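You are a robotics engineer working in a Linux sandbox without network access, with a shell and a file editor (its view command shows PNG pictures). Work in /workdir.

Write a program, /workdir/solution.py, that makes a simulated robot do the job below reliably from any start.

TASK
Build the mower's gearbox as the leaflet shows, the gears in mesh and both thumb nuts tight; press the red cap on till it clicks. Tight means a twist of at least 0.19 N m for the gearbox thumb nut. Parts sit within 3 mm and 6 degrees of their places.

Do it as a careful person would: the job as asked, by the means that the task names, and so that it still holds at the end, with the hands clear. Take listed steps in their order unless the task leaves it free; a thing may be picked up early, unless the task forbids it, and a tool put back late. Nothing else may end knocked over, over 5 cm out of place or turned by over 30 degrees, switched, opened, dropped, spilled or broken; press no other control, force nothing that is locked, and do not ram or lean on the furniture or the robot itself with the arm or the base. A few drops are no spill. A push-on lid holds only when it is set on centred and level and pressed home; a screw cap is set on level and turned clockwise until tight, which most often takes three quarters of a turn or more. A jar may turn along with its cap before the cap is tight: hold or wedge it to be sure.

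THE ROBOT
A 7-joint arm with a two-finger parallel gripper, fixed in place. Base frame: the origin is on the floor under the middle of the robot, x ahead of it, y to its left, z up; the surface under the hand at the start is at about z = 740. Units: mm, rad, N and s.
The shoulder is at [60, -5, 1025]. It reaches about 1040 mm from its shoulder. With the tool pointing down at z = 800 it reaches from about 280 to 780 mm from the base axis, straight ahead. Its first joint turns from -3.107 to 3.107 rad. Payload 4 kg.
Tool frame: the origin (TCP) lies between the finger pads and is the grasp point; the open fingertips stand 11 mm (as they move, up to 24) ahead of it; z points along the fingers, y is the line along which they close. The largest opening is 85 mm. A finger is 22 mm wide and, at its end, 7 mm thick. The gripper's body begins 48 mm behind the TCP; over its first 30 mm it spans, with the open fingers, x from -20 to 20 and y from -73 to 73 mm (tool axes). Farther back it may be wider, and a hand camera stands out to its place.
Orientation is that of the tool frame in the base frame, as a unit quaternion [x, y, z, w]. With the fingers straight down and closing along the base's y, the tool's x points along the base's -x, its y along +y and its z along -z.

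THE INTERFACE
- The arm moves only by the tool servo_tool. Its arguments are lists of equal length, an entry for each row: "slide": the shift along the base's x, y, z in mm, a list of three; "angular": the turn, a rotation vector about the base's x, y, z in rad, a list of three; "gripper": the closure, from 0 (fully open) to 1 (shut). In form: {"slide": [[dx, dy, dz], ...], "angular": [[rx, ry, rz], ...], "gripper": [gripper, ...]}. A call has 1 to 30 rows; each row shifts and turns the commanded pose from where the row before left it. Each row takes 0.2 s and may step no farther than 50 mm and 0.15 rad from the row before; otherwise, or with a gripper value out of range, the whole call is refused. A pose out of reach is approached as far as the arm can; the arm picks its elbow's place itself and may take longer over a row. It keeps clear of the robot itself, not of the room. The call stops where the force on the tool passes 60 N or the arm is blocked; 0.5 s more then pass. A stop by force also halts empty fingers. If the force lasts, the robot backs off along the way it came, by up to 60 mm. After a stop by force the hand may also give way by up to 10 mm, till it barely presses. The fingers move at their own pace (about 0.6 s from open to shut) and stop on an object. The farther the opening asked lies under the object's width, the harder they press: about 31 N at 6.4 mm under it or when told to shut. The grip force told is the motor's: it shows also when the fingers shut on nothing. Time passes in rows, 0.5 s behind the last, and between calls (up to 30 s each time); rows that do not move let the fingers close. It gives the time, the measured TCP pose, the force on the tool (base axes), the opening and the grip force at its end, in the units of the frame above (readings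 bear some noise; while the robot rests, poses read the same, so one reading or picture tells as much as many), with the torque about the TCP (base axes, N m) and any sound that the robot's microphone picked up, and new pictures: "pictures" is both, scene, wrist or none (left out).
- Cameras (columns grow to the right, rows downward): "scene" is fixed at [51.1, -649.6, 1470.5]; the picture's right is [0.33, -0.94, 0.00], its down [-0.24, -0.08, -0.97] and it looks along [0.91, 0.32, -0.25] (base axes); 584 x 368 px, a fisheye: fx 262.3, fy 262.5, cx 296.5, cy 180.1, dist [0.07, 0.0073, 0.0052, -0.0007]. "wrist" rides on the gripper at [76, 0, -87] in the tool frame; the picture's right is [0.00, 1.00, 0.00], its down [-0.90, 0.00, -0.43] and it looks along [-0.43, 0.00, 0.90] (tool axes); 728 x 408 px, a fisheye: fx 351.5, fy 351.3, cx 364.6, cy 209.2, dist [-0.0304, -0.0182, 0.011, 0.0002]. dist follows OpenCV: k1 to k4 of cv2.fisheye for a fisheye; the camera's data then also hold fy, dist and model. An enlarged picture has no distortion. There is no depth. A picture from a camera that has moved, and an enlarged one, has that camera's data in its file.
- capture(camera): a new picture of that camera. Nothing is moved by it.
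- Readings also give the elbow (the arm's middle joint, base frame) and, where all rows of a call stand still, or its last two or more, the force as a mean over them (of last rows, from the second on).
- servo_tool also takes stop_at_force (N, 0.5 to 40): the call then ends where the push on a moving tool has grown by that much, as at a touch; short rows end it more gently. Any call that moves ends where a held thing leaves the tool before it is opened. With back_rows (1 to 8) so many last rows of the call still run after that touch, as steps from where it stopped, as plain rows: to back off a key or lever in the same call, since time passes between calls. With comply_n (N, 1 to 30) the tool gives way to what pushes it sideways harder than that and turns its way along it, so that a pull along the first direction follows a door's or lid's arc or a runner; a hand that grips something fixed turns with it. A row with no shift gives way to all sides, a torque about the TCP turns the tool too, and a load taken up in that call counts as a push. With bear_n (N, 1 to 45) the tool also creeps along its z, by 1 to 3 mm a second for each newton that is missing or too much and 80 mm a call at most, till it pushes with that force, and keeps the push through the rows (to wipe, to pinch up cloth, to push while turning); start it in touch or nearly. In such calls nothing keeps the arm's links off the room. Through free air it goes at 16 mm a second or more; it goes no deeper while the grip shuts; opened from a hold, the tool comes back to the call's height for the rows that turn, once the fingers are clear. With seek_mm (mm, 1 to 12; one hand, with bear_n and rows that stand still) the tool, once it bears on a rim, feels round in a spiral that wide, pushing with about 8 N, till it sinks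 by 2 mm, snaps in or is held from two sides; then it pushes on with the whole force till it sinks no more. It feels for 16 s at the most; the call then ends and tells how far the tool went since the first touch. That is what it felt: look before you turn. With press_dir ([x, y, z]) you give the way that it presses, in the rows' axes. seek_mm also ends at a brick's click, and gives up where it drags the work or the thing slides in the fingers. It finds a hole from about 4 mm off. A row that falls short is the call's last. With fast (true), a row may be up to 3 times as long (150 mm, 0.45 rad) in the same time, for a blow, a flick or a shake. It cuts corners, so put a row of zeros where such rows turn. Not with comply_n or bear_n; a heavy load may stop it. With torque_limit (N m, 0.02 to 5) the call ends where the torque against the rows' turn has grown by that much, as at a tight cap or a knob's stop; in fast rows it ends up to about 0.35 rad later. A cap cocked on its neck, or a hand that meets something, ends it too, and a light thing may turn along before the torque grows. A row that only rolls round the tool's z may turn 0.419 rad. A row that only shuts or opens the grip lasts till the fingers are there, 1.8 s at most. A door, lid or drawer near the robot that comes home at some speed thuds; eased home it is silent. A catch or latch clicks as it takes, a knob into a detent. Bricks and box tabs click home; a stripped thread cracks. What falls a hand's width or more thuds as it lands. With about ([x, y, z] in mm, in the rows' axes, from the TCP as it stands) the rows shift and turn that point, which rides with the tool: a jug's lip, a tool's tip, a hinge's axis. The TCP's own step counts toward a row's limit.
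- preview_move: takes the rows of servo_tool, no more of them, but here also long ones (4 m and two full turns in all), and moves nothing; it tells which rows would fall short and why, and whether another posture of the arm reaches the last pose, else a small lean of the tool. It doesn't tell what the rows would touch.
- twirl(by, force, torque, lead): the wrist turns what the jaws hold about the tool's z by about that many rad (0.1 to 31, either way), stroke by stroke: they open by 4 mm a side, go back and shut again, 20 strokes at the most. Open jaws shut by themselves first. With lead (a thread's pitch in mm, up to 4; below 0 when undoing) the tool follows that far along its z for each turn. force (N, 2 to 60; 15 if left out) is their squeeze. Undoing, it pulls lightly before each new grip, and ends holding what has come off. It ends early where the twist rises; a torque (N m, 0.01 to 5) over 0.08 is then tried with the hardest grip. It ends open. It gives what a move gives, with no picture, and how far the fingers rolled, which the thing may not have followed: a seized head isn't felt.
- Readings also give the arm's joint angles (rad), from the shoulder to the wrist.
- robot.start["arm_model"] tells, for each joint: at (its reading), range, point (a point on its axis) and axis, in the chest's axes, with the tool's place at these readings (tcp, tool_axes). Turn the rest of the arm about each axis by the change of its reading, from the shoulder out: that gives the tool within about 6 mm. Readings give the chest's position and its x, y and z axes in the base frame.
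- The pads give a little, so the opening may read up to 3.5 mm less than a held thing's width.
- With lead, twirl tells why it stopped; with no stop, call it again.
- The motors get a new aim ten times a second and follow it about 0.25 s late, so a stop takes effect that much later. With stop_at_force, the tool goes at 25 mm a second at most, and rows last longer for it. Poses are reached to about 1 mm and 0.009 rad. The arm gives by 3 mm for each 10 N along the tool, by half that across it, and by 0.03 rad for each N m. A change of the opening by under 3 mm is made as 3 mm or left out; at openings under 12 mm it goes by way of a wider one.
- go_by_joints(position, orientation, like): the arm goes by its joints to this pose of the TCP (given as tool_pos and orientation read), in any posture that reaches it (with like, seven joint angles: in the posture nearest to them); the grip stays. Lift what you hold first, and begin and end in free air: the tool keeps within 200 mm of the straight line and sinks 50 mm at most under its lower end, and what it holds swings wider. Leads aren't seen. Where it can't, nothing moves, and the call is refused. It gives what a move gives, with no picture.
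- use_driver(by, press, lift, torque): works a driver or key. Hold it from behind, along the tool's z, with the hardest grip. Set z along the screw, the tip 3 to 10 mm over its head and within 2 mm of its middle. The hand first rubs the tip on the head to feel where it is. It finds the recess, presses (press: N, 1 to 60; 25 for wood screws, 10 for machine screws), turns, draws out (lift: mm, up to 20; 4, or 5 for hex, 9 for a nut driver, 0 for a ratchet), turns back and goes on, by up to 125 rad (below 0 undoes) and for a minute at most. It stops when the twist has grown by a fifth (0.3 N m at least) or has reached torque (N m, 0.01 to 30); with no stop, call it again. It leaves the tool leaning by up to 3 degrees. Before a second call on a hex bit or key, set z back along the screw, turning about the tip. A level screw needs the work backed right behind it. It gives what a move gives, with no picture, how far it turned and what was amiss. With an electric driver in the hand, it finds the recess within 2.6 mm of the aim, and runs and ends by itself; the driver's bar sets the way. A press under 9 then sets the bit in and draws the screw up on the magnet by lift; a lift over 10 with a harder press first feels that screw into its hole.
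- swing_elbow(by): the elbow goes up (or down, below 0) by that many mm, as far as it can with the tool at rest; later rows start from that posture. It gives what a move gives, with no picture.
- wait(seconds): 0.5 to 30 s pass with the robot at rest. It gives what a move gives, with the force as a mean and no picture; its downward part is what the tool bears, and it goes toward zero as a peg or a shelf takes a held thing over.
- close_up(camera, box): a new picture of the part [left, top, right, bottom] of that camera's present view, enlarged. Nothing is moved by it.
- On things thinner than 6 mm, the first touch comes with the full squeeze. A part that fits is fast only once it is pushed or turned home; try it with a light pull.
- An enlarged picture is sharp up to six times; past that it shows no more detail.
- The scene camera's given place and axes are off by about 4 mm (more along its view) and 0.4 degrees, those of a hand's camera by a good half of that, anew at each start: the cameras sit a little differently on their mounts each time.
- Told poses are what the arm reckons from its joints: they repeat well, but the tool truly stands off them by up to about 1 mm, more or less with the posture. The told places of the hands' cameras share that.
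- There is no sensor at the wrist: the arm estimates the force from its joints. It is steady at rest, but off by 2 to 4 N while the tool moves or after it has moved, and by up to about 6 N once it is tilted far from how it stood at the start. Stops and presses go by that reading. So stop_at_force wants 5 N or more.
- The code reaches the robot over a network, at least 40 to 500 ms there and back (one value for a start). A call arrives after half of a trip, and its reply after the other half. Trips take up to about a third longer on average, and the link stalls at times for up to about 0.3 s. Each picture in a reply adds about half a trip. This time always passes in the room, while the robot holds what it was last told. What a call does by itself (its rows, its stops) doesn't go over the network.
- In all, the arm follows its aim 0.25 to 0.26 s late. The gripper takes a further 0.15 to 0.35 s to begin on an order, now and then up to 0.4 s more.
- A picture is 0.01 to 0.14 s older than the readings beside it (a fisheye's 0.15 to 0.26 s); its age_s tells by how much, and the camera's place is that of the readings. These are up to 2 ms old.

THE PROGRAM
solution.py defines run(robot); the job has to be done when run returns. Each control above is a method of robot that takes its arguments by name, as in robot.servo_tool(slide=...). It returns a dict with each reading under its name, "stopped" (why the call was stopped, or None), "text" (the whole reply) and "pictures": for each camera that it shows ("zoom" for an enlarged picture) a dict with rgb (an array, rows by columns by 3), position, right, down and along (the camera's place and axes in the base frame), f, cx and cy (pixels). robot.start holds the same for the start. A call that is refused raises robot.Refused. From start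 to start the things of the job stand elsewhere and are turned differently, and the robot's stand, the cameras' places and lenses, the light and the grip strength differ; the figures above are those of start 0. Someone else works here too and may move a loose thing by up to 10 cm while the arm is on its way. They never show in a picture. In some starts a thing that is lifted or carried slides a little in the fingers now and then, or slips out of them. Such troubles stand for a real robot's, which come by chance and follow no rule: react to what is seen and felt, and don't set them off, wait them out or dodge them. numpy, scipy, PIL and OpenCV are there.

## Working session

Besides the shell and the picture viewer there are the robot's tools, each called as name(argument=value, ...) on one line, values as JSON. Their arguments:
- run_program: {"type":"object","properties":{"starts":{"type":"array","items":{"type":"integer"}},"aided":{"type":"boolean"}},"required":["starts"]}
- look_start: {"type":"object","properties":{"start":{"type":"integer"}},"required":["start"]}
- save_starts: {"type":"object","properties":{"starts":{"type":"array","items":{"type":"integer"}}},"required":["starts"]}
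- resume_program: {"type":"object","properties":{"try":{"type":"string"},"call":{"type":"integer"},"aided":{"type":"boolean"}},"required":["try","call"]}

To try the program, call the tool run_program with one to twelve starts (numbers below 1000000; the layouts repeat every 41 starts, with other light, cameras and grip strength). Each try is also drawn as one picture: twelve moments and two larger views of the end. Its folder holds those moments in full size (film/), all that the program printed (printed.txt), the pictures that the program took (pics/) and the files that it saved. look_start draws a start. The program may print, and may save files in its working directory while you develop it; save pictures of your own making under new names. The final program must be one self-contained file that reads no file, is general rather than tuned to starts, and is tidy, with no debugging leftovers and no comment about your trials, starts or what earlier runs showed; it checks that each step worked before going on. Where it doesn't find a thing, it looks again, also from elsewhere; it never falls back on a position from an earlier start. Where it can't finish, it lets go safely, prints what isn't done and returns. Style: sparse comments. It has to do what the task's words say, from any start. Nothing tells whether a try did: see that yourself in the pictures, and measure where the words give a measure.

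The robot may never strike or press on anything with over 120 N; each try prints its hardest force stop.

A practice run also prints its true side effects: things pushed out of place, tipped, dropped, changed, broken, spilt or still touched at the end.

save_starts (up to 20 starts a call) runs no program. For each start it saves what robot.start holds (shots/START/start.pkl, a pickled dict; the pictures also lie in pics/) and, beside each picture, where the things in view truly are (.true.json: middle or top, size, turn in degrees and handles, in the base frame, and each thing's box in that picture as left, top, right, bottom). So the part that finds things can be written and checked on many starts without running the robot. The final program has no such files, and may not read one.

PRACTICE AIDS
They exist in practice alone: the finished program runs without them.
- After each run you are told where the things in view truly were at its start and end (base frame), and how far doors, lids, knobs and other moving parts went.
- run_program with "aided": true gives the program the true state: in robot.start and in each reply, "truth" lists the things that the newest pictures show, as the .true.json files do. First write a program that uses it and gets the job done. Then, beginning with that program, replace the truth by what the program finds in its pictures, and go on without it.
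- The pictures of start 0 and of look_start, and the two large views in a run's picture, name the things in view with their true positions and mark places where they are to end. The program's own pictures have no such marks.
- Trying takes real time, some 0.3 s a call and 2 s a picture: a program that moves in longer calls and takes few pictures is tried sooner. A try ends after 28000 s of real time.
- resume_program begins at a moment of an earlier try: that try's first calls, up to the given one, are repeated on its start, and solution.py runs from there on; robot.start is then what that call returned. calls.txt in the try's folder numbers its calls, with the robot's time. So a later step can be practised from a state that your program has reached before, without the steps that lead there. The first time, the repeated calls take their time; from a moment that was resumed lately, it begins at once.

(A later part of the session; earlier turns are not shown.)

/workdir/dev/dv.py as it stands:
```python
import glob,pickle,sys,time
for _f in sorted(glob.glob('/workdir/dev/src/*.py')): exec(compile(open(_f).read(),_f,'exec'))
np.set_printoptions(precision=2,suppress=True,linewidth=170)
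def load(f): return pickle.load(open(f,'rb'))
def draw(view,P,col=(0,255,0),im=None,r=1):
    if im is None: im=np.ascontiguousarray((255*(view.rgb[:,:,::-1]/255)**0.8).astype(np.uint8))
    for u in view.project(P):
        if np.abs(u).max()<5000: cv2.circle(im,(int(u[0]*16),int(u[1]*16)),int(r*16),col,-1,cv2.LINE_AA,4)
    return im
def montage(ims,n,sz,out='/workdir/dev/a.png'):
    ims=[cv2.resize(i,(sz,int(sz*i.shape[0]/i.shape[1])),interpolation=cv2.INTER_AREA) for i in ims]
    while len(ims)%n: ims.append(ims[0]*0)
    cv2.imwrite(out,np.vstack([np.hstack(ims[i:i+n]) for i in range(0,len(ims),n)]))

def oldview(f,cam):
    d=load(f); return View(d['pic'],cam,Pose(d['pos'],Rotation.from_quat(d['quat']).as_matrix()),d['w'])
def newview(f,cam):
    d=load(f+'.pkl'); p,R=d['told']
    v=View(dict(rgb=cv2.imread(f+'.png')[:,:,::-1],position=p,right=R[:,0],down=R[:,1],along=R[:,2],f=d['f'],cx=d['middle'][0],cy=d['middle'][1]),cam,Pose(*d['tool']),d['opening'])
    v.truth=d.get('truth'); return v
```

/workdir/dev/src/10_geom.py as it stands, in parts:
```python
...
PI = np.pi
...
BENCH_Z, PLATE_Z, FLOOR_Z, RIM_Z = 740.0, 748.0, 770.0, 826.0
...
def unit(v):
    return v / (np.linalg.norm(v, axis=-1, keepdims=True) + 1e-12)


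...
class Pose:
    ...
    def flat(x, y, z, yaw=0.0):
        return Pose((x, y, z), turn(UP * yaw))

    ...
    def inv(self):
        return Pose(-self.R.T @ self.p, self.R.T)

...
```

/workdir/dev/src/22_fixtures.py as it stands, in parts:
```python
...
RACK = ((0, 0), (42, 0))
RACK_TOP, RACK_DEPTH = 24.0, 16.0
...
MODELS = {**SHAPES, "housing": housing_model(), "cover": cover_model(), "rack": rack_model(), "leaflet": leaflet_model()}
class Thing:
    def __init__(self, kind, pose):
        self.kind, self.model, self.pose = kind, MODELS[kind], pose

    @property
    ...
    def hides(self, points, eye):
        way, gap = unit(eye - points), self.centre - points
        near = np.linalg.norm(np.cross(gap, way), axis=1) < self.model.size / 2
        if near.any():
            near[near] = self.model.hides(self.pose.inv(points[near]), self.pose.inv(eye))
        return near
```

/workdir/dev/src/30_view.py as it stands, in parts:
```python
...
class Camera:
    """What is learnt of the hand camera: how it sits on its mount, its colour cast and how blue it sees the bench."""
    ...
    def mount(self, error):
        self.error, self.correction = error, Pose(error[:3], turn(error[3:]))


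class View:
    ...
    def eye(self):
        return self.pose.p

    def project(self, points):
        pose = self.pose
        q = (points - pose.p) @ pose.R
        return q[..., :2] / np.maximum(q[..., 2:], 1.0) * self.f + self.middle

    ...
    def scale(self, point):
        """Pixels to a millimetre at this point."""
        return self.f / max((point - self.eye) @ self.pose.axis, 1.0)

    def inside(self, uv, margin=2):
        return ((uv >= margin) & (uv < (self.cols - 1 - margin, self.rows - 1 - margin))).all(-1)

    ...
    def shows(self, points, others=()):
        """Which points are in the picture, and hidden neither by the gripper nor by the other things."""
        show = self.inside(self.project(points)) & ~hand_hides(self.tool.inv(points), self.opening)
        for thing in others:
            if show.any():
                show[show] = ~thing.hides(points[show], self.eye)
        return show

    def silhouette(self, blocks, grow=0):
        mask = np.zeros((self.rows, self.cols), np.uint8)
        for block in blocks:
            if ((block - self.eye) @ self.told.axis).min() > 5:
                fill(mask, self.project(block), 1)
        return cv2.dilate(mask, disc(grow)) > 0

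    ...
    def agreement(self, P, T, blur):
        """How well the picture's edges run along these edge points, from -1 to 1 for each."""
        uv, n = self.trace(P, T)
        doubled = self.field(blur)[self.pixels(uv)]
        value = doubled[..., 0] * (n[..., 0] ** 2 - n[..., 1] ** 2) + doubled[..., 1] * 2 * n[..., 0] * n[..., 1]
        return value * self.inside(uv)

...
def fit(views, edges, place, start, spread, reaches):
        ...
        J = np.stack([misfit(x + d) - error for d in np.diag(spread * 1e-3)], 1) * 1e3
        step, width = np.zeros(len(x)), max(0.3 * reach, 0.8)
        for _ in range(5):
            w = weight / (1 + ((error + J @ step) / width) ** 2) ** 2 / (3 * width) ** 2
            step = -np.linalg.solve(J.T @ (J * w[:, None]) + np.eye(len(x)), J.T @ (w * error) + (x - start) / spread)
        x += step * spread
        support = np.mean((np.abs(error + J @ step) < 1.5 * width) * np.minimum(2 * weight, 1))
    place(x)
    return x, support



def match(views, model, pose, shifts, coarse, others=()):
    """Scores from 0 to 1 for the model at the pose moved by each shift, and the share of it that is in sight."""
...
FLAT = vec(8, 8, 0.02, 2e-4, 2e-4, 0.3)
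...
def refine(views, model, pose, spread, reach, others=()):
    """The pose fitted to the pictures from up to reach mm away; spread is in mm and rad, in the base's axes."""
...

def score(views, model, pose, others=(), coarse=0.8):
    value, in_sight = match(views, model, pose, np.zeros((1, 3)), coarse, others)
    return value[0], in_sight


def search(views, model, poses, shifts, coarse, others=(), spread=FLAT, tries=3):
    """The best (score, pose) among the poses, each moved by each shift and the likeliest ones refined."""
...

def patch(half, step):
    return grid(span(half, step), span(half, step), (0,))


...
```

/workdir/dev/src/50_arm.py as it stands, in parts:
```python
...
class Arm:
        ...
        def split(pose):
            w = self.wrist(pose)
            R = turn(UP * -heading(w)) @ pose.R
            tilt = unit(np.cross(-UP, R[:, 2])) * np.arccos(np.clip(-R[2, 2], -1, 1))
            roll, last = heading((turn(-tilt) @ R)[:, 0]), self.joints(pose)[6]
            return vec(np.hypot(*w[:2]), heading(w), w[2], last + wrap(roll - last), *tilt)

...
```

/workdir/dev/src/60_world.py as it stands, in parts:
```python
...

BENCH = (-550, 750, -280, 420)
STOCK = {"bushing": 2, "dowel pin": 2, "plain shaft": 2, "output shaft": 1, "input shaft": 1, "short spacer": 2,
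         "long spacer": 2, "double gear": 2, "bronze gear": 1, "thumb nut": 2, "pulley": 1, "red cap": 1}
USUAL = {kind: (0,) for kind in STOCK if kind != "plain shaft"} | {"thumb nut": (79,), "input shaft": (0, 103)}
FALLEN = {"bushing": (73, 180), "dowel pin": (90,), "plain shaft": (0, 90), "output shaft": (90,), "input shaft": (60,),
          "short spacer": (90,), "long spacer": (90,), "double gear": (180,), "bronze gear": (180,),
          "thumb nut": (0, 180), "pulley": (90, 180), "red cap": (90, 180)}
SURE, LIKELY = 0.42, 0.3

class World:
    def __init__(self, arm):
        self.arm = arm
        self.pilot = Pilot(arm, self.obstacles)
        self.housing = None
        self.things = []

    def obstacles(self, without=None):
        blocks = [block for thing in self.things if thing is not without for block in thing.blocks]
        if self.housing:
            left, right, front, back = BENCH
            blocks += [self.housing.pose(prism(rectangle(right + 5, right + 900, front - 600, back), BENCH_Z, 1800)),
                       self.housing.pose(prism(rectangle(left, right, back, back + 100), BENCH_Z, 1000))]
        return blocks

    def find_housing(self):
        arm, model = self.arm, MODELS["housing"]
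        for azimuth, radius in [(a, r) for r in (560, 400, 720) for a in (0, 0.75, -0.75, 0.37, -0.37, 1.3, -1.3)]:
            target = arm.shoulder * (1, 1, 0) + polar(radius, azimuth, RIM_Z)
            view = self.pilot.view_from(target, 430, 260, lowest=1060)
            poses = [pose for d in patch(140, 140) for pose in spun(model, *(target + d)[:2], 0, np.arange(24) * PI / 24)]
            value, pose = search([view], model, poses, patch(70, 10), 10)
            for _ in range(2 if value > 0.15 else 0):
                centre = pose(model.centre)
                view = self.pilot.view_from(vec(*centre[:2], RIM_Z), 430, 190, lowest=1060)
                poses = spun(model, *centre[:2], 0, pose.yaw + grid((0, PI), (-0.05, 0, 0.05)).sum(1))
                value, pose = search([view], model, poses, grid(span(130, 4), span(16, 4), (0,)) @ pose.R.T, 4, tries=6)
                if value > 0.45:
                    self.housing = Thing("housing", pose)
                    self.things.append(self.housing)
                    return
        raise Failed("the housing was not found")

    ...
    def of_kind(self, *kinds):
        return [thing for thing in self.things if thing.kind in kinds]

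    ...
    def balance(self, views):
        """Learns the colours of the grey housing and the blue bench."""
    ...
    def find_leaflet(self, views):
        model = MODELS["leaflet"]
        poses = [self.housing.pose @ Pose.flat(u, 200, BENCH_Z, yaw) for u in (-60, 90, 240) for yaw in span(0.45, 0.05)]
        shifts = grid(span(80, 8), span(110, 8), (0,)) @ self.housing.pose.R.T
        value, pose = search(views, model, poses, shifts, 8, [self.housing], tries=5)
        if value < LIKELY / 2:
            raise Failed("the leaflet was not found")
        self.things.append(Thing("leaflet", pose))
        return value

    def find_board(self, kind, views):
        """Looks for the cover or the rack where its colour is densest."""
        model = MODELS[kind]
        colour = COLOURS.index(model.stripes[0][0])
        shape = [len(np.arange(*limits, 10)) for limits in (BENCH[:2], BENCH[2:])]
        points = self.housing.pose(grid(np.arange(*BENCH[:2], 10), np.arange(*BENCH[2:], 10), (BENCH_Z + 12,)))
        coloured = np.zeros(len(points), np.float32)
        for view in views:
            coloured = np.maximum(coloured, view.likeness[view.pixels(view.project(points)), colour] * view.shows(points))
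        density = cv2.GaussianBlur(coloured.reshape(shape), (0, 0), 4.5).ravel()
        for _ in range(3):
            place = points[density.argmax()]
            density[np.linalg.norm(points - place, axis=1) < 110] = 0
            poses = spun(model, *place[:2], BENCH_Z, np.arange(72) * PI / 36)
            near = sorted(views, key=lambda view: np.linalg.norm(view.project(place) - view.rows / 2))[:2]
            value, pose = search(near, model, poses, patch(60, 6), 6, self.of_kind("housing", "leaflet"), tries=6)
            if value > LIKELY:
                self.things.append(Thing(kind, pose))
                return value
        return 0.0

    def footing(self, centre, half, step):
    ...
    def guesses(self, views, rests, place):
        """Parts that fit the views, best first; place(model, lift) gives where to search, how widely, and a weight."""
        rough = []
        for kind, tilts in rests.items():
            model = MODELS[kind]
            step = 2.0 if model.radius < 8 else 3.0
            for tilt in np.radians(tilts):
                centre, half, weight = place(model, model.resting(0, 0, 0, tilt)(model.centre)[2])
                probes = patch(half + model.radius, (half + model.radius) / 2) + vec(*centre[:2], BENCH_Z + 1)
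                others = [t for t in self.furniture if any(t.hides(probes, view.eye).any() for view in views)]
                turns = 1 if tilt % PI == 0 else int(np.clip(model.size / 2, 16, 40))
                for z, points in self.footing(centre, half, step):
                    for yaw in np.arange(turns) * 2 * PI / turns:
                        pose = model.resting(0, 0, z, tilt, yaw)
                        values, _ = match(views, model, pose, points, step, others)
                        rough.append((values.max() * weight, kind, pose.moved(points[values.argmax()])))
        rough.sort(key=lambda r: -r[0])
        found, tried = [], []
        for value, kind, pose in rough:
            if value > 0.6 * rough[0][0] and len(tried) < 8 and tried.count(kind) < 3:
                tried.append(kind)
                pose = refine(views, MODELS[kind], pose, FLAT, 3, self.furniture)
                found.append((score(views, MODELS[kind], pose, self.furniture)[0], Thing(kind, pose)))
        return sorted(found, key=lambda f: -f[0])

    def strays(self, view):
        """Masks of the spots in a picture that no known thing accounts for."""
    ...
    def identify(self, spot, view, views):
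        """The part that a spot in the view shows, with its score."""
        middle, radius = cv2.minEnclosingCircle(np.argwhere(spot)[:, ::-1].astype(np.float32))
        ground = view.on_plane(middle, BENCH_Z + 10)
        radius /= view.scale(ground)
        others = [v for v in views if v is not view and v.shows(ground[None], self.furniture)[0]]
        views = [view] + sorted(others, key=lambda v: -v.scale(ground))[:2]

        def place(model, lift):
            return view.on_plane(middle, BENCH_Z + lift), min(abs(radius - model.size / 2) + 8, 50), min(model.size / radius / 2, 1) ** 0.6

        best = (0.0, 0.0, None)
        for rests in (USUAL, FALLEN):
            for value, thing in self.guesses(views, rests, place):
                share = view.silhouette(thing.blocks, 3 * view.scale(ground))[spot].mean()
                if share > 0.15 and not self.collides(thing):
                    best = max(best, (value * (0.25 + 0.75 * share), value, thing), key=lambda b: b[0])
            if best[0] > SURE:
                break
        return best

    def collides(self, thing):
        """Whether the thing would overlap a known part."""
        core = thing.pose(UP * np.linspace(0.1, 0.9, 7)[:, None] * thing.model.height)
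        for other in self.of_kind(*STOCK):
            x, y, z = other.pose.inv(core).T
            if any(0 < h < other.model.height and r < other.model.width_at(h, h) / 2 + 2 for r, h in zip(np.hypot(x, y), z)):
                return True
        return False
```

View /workdir/dev/leaf.png

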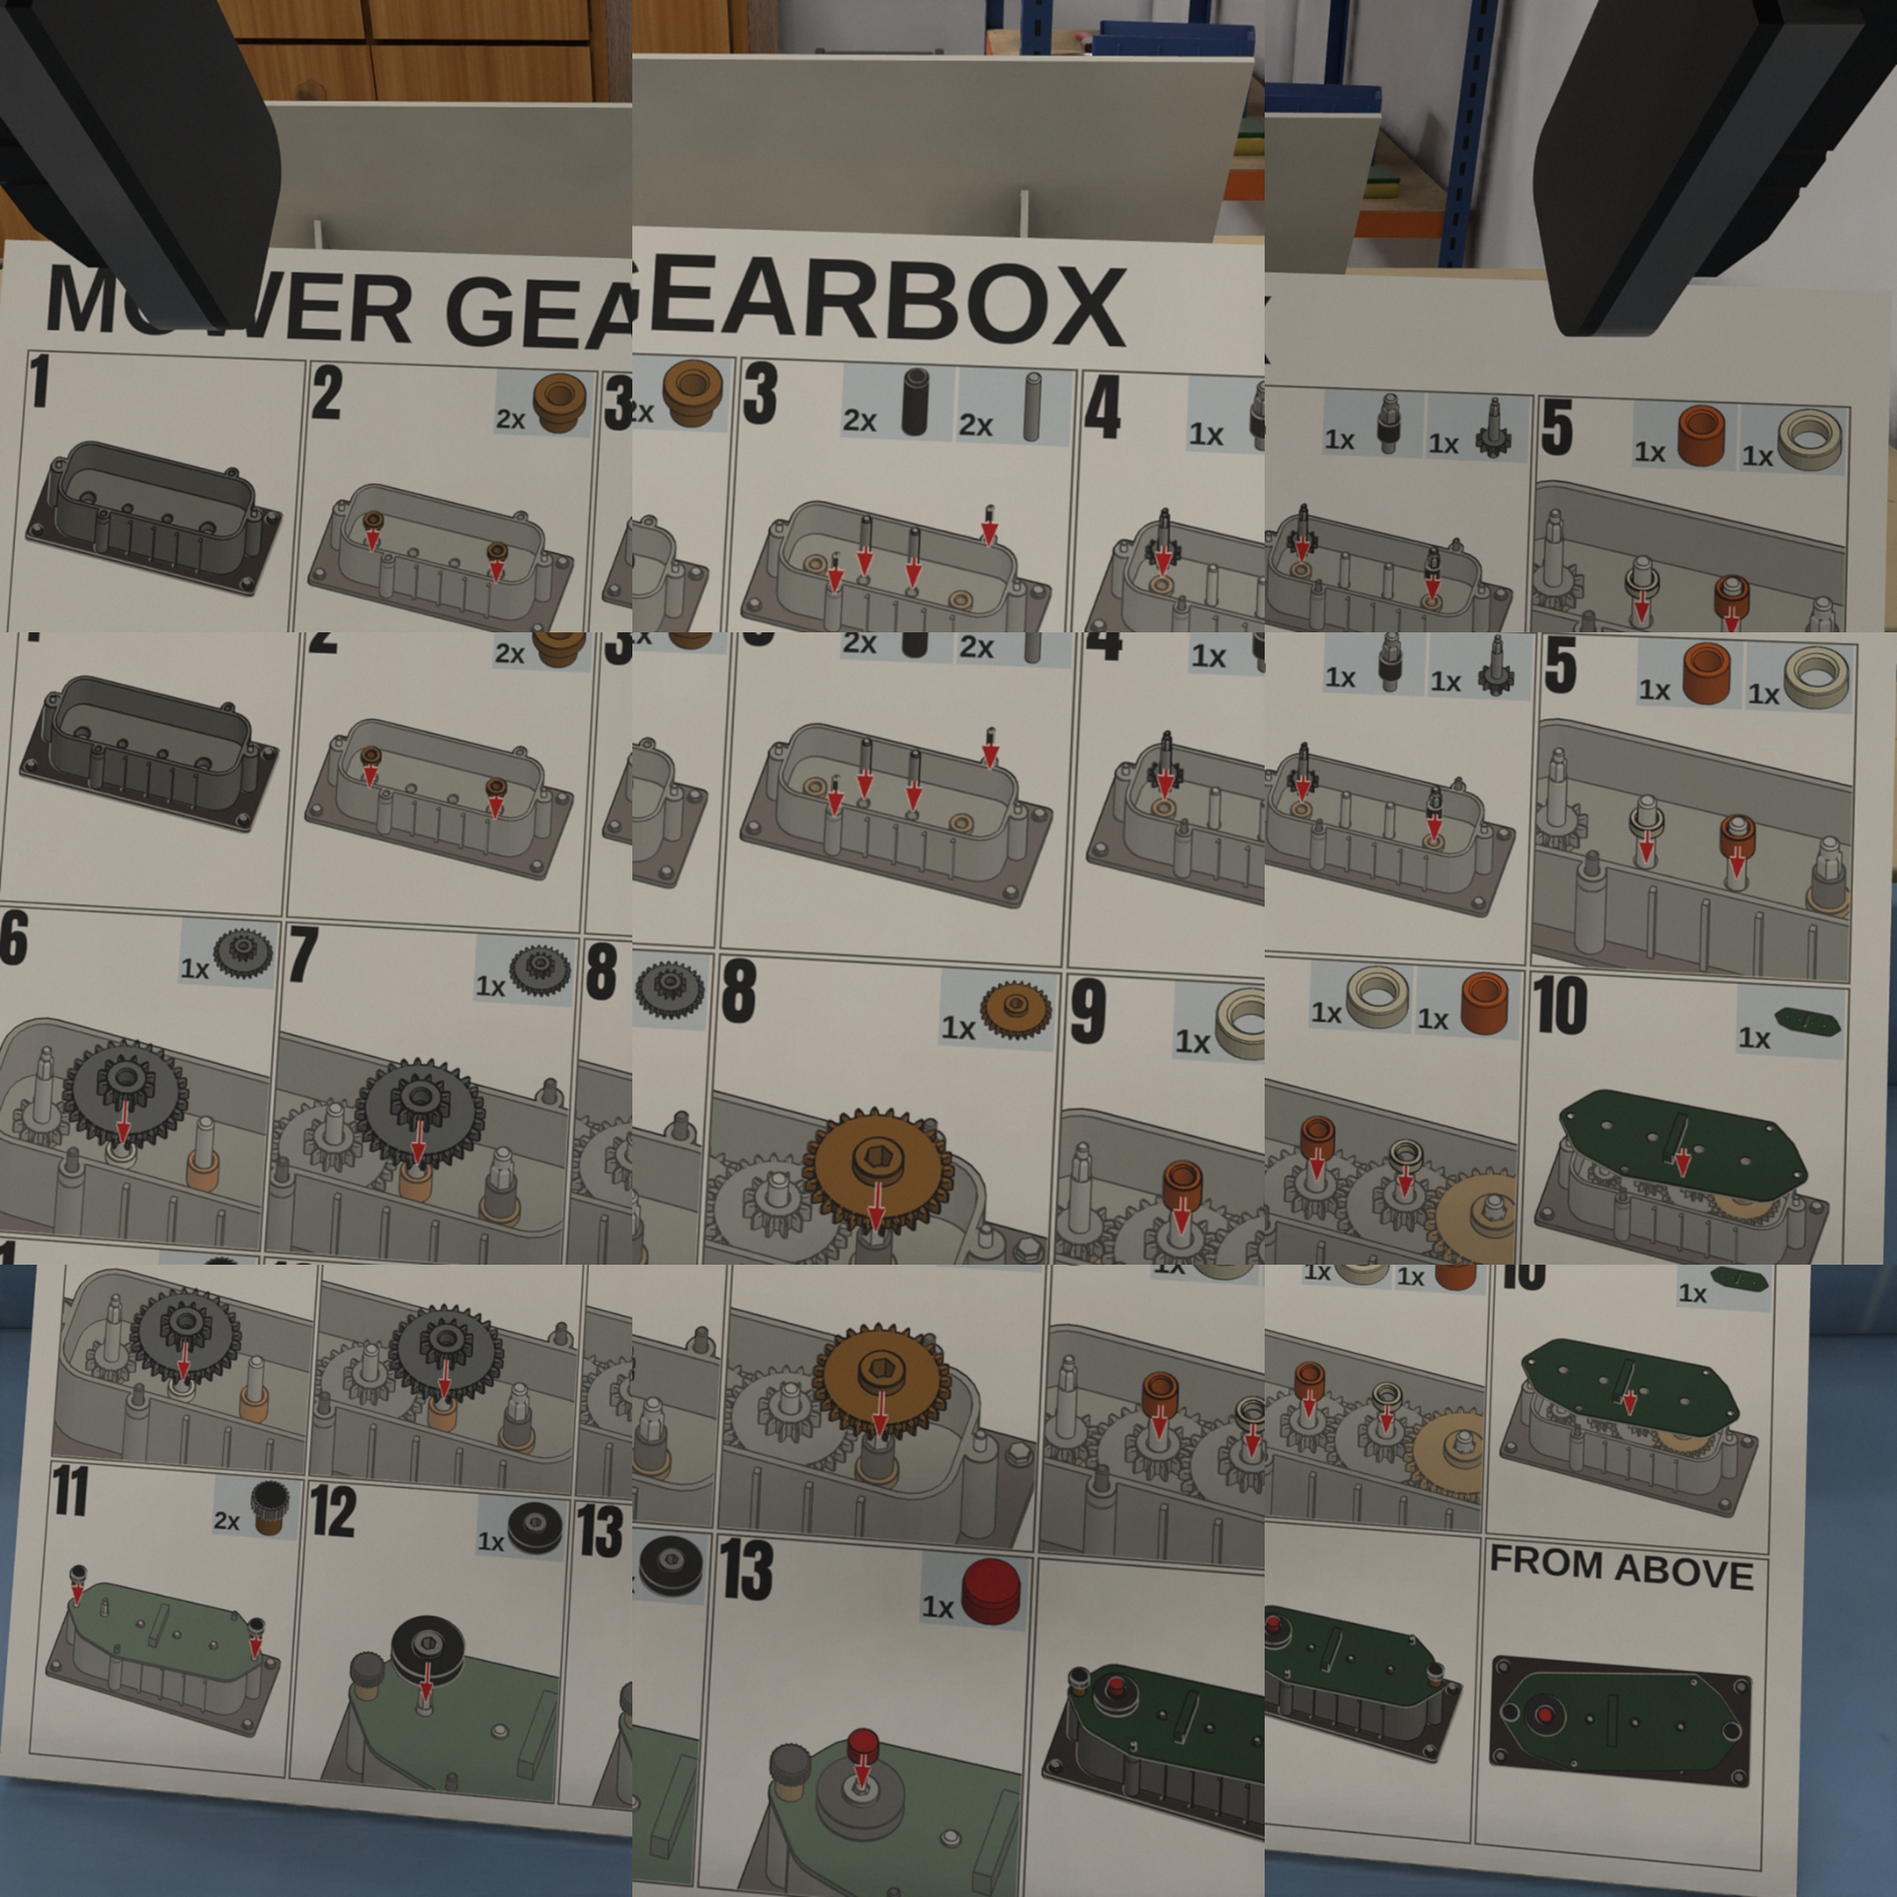

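```bash
cd /workdir; python - <<'E'
import re
p='dev/src/30_view.py'; s=open(p).read()
s=s.replace('''    return x, support



def match''','''    return x, support


def match''')
s=s.replace('''def score(views, model, pose, others=(), coarse=0.8):
    value, in_sight = match(views, model, pose, np.zeros((1, 3)), coarse, others)
    return value[0], in_sight
''','''def score(views, model, pose, others=()):
    coarse = max(0.8, min(np.linalg.norm(view.eye - pose(model.centre)) for view in views) / 280)
    value, in_sight = match(views, model, pose, np.zeros((1, 3)), coarse, others)
    return value[0], in_sight
''')
s=s.replace('''def patch(half, step):''','''def phase(views, thing, lines, count, others=()):
    """The turn about a part's axis at which its teeth or flats fit the pictures best, and how clearly they do."""
    angles = np.arange(48) * 2 * PI / count / 48
    values = np.zeros(len(angles))
    for view in views:
        blur = 0.3 * view.scale(thing.centre)
        for k, angle in enumerate(angles):
            pose = thing.pose @ Pose.flat(0, 0, 0, angle)
            P, T = pose(lines[0]), lines[1] @ pose.R.T
            show = view.shows(P, others) & ~thing.hides(P + 0.6 * unit(view.eye - P), view.eye)
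            values[k] += view.agreement(P[show], T[show], blur).sum() / (show.sum() + 10) / len(views)
    values = sum(np.roll(values, k) * w for k, w in zip(range(-2, 3), (1, 2, 3, 2, 1))) / 9
    return angles[values.argmax()], values.max() - np.median(values)


def patch(half, step):''')
open(p,'w').write(s)

p='dev/src/22_fixtures.py'; s=open(p).read()
s=s.replace('''    def __init__(self, kind, pose):
        self.kind, self.model, self.pose = kind, MODELS[kind], pose
''','''    def __init__(self, kind, pose, trust=1.0):
        self.kind, self.model, self.pose, self.trust = kind, MODELS[kind], pose, trust
''')
open(p,'w').write(s)

p='dev/src/60_world.py'; s=open(p).read()
s=s.replace('''        self.housing = None
        self.things = []

    def obstacles(self, without=None):
        blocks = [block for thing in self.things if thing is not without for block in thing.blocks]
''','''        self.housing = None
        self.fixed, self.loose = [], []

    @property
    def things(self):
        return self.fixed + self.loose

    def others(self, thing):
        return [other for other in self.things if other is not thing]

    def obstacles(self, without=None):
        blocks = [block for thing in self.others(without) for block in thing.blocks]
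''')
s=s.replace("self.things.append(self.housing)","self.fixed.append(self.housing)")
s=s.replace('''        self.things.append(Thing("leaflet", pose))
        return value
''','''        self.fixed = [self.housing, Thing("leaflet", pose)]
''')
s=s.replace('''                self.things.append(Thing(kind, pose))
                return value
        return 0.0
''','''                self.loose.append(Thing(kind, pose, value))
                return

    def find_racked_shafts(self, views):
        model = MODELS["plain shaft"]
        for rack in self.of_kind("rack"):
            for at in RACK:
                pose = refine(views, model, Pose(rack.pose((*at, RACK_TOP - RACK_DEPTH))), FLAT / 5, 2, self.furniture)
                shaft = Thing("plain shaft", pose, score(views, model, pose, self.furniture)[0])
                if shaft.trust > FAINT and not self.collides(shaft):
                    self.loose.append(shaft)
''')
s=s.replace("SURE, LIKELY = 0.42, 0.3","SURE, LIKELY, FAINT = 0.42, 0.3, 0.16")
s=s.replace("BENCH = (-550, 750, -280, 420)","BENCH = (-550, 750, -274, 420)")
s=s.replace('''                found.append((score(views, MODELS[kind], pose, self.furniture)[0], Thing(kind, pose)))
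        return sorted(found, key=lambda f: -f[0])
''','''                found.append(Thing(kind, pose, score(views, MODELS[kind], pose, self.furniture)[0]))
        return sorted([thing for thing in found if not self.collides(thing)], key=lambda thing: -thing.trust)
''')
a=s.index("        best = (0.0, 0.0, None)"); b=s.index("    def collides")
s=s[:a]+'''        found = []
        for rests, weight in ((USUAL, 1.0), (FALLEN, 0.9)):
            for thing in self.guesses(views, rests, place):
                share = view.silhouette(thing.blocks, 3 * view.scale(ground))[spot].mean()
                thing.trust *= weight * (0.25 + 0.75 * share) * (share > 0.15)
                found.append(thing)
            if any(thing.trust > SURE for thing in found):
                break
        return max(found, key=lambda thing: thing.trust, default=None)

'''+s[b:]
s=s.replace('"""The part that a spot in the view shows, with its score."""','"""The part that a spot in the view most likely shows."""')
s+='''
    def recheck(self, thing, views):
        """Fits a loose thing anew where the views show it well, and forgets it if it is not there."""
        others = self.others(thing)
        views = [view for view in views if view.inside(view.project(thing.centre), 0.05 * view.rows)
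                 and score([view], thing.model, thing.pose, others)[1] > 0.5]
        if views:
            views = sorted(views, key=lambda view: -view.scale(thing.centre))[:3]
            thing.trust, thing.pose = search(views, thing.model, [thing.pose], patch(6, 2), 2, others)
            if thing.trust < (LIKELY if thing.pose.p[2] < BENCH_Z + 3 else FAINT):
                self.loose.remove(thing)

    def review(self, views):
        """Brings what is known of the loose things up to date with the views."""
        for thing in list(self.loose):
            self.recheck(thing, views)
        for kind in ("cover", "rack"):
            if not self.of_kind(kind):
                self.find_board(kind, views)
                if kind == "rack":
                    self.find_racked_shafts(views)
        spots = [(view, spot) for view in views for spot in self.strays(view)]
        for view, spot in sorted(spots, key=lambda s: -s[1].sum() / s[0].f ** 2 * (s[0].eye[2] - BENCH_Z) ** 2):
            if view.silhouette([block for thing in self.things for block in thing.blocks], 4)[spot].mean() < 0.7:
                thing = self.identify(spot, view, views)
                if thing and thing.trust > FAINT:
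                    self.loose.append(thing)
'''
open(p,'w').write(s)
E
cat > dev/s1.py <<'E'
exec(open('/workdir/dev/dv.py').read())
NAMES={'bronze bushing':'bushing','belt pulley':'pulley','gearbox thumb nut':'thumb nut','gearbox cover':'cover'}
class FakeArm:
    def __init__(s): s.camera=Camera()
def setup(run):
    d=load(run+'/world.pkl'); arm=FakeArm(); arm.camera.mount(d['error'])
    w=World(arm); w.housing=Thing('housing',Pose(*d['H'])); w.fixed=[w.housing]
    V=[newview(run+'/v%03d'%i,arm.camera) for i in range(d['n0'],d['n0']+15)]
    T=[]
    for L in [d['truth']]+[v.truth for v in V]:
        for t in L or []:
            if not any(t['name']==o['name'] and np.allclose(t['centre'],o['centre'],atol=3) for o in T): T.append(t)
    return w,V,T
def near(T,th):
    c=[(np.linalg.norm(th.centre-t['centre']),t) for t in T if NAMES.get(t['name'],t['name'])==th.kind]
    return min(c,key=lambda x:x[0]) if c else (-1,None)
RUNS=sorted(glob.glob('/workdir/runs/01[12]_start*'))
if __name__=='__main__':
  for run in [r for r in RUNS if len(sys.argv)<2 or r.split('start')[1] in sys.argv[1:]]:
    w,V,T=setup(run); t=time.time()
    w.balance(V[:10]); w.find_leaflet(V[:10]); w.review(V[:10])
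    print(run[-7:],'%.0fs missing'%(time.time()-t),{k:n-len(w.of_kind(k)) for k,n in STOCK.items() if n!=len(w.of_kind(k))})
    for th in w.loose:
        e=near(T,th)[0]
        if th.trust<0.42 or e>3.5: print('   ',th.kind,'tilt %.0f'%np.degrees(th.tilt),'trust %.2f'%th.trust,'err %.1f'%e,np.round(w.housing.pose.inv(th.centre)))
E
(python dev/s1.py 6 13 0 12 > /tmp/a.txt 2>&1 &  python dev/s1.py 14 21 3 7 > /tmp/b.txt 2>&1; wait); cat /tmp/a.txt /tmp/b.txt
```

```text
start13 25s missing {}
    plain shaft tilt 0 trust 0.30 err 1.2 [296.  -1. 788.]
    plain shaft tilt 0 trust 0.38 err 1.3 [338.   8. 788.]
    input shaft tilt 0 trust 0.35 err 1.7 [ 473. -118.  794.]
_start6 20s missing {'dowel pin': 1}
    plain shaft tilt 0 trust 0.28 err 1.2 [323. -11. 788.]
    plain shaft tilt 0 trust 0.24 err 2.6 [365. -13. 788.]
_start0 34s missing {'plain shaft': -1}
    plain shaft tilt 0 trust 0.27 err 1.7 [321. -40. 788.]
    plain shaft tilt 0 trust 0.25 err 1.5 [364. -41. 788.]
    plain shaft tilt 90 trust 0.19 err 117.7 [471. -16. 746.]
start12 21s missing {'dowel pin': 2}
    plain shaft tilt 0 trust 0.32 err 1.7 [316. -40. 788.]
    plain shaft tilt 0 trust 0.25 err 2.1 [356. -24. 788.]
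start14 40s missing {'dowel pin': 1, 'plain shaft': -1, 'input shaft': 1}
    plain shaft tilt 0 trust 0.33 err 0.8 [359. -26. 788.]
    plain shaft tilt 0 trust 0.23 err 0.9 [402. -27. 788.]
    double gear tilt 0 trust 0.32 err 1.3 [-325.  -15.  752.]
    plain shaft tilt 90 trust 0.19 err 210.7 [ 522. -194.  746.]
    thumb nut tilt 79 trust 0.41 err -1.0 [-203.  -68.  752.]
    thumb nut tilt 79 trust 0.42 err -1.0 [-142. -113.  752.]
start21 42s missing {}
    plain shaft tilt 0 trust 0.34 err 1.1 [343. -22. 788.]
    plain shaft tilt 0 trust 0.29 err 1.4 [386. -22. 788.]
    double gear tilt 0 trust 0.33 err 1.2 [-400.  -65.  752.]
    double gear tilt 180 trust 0.31 err 1.1 [-255.  -12.  752.]
    input shaft tilt 60 trust 0.33 err 1.3 [218. 150. 774.]
    thumb nut tilt 79 trust 0.26 err -1.0 [ 74.  92. 752.]
_start3 30s missing {}
    plain shaft tilt 0 trust 0.31 err 1.7 [336. -27. 788.]
    plain shaft tilt 0 trust 0.35 err 2.1 [379. -27. 788.]
_start7 24s missing {'dowel pin': 1}
    plain shaft tilt 0 trust 0.40 err 0.7 [349. -11. 788.]
    plain shaft tilt 0 trust 0.30 err 0.6 [391. -10. 788.]
```

```bash
cd /workdir; cat > dev/s2.py <<'E'
exec(open('/workdir/dev/s1.py').read().split("if __name__")[0])
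ims=[]
for run in [r for r in RUNS if r.split('start')[1] in ('6','7','12','14')]:
    w,V,T=setup(run)
    for t in T:
        if t['name']=='dowel pin':
            c=np.array(t['centre']); l=w.housing.pose.inv(c); print(run[-7:],l,t['tilt'],t['foot_top_z'])
            if (abs(l[1])<100 and -100<l[0]<300) or run.endswith('14'):
                vs=sorted([v for v in V[:10] if v.inside(v.project(c),20)],key=lambda v:-v.shows(c[None],[w.housing])[0].astype(int))[:2]
                for v in vs:
                    u=v.project(c).astype(int); im=cv2.copyMakeBorder(draw(v,c[None],r=.5),80,80,80,80,0); ims.append(im[u[1]:u[1]+160,u[0]:u[0]+160])
montage(ims,6,240)
E
python dev/s2.py
```

```text
_start6 [129.33 -60.75 762.  ] 0 [748.0, 776.0]
_start6 [ 325.57 -120.97  754.  ] 0 [740.0, 768.0]
start12 [  39.83 -272.51  754.  ] 0 [740.0, 768.0]
start12 [135.03 -73.68 762.  ] 0 [748.0, 776.0]
start14 [ 534.22 -166.64  754.  ] 1 [740.0, 768.0]
start14 [ 488.24 -253.27  754.  ] 0 [740.0, 768.0]
_start7 [ 420.64 -136.55  754.  ] 0 [740.0, 768.0]
_start7 [  68.92 -266.39  754.  ] 0 [740.0, 768.0]
```

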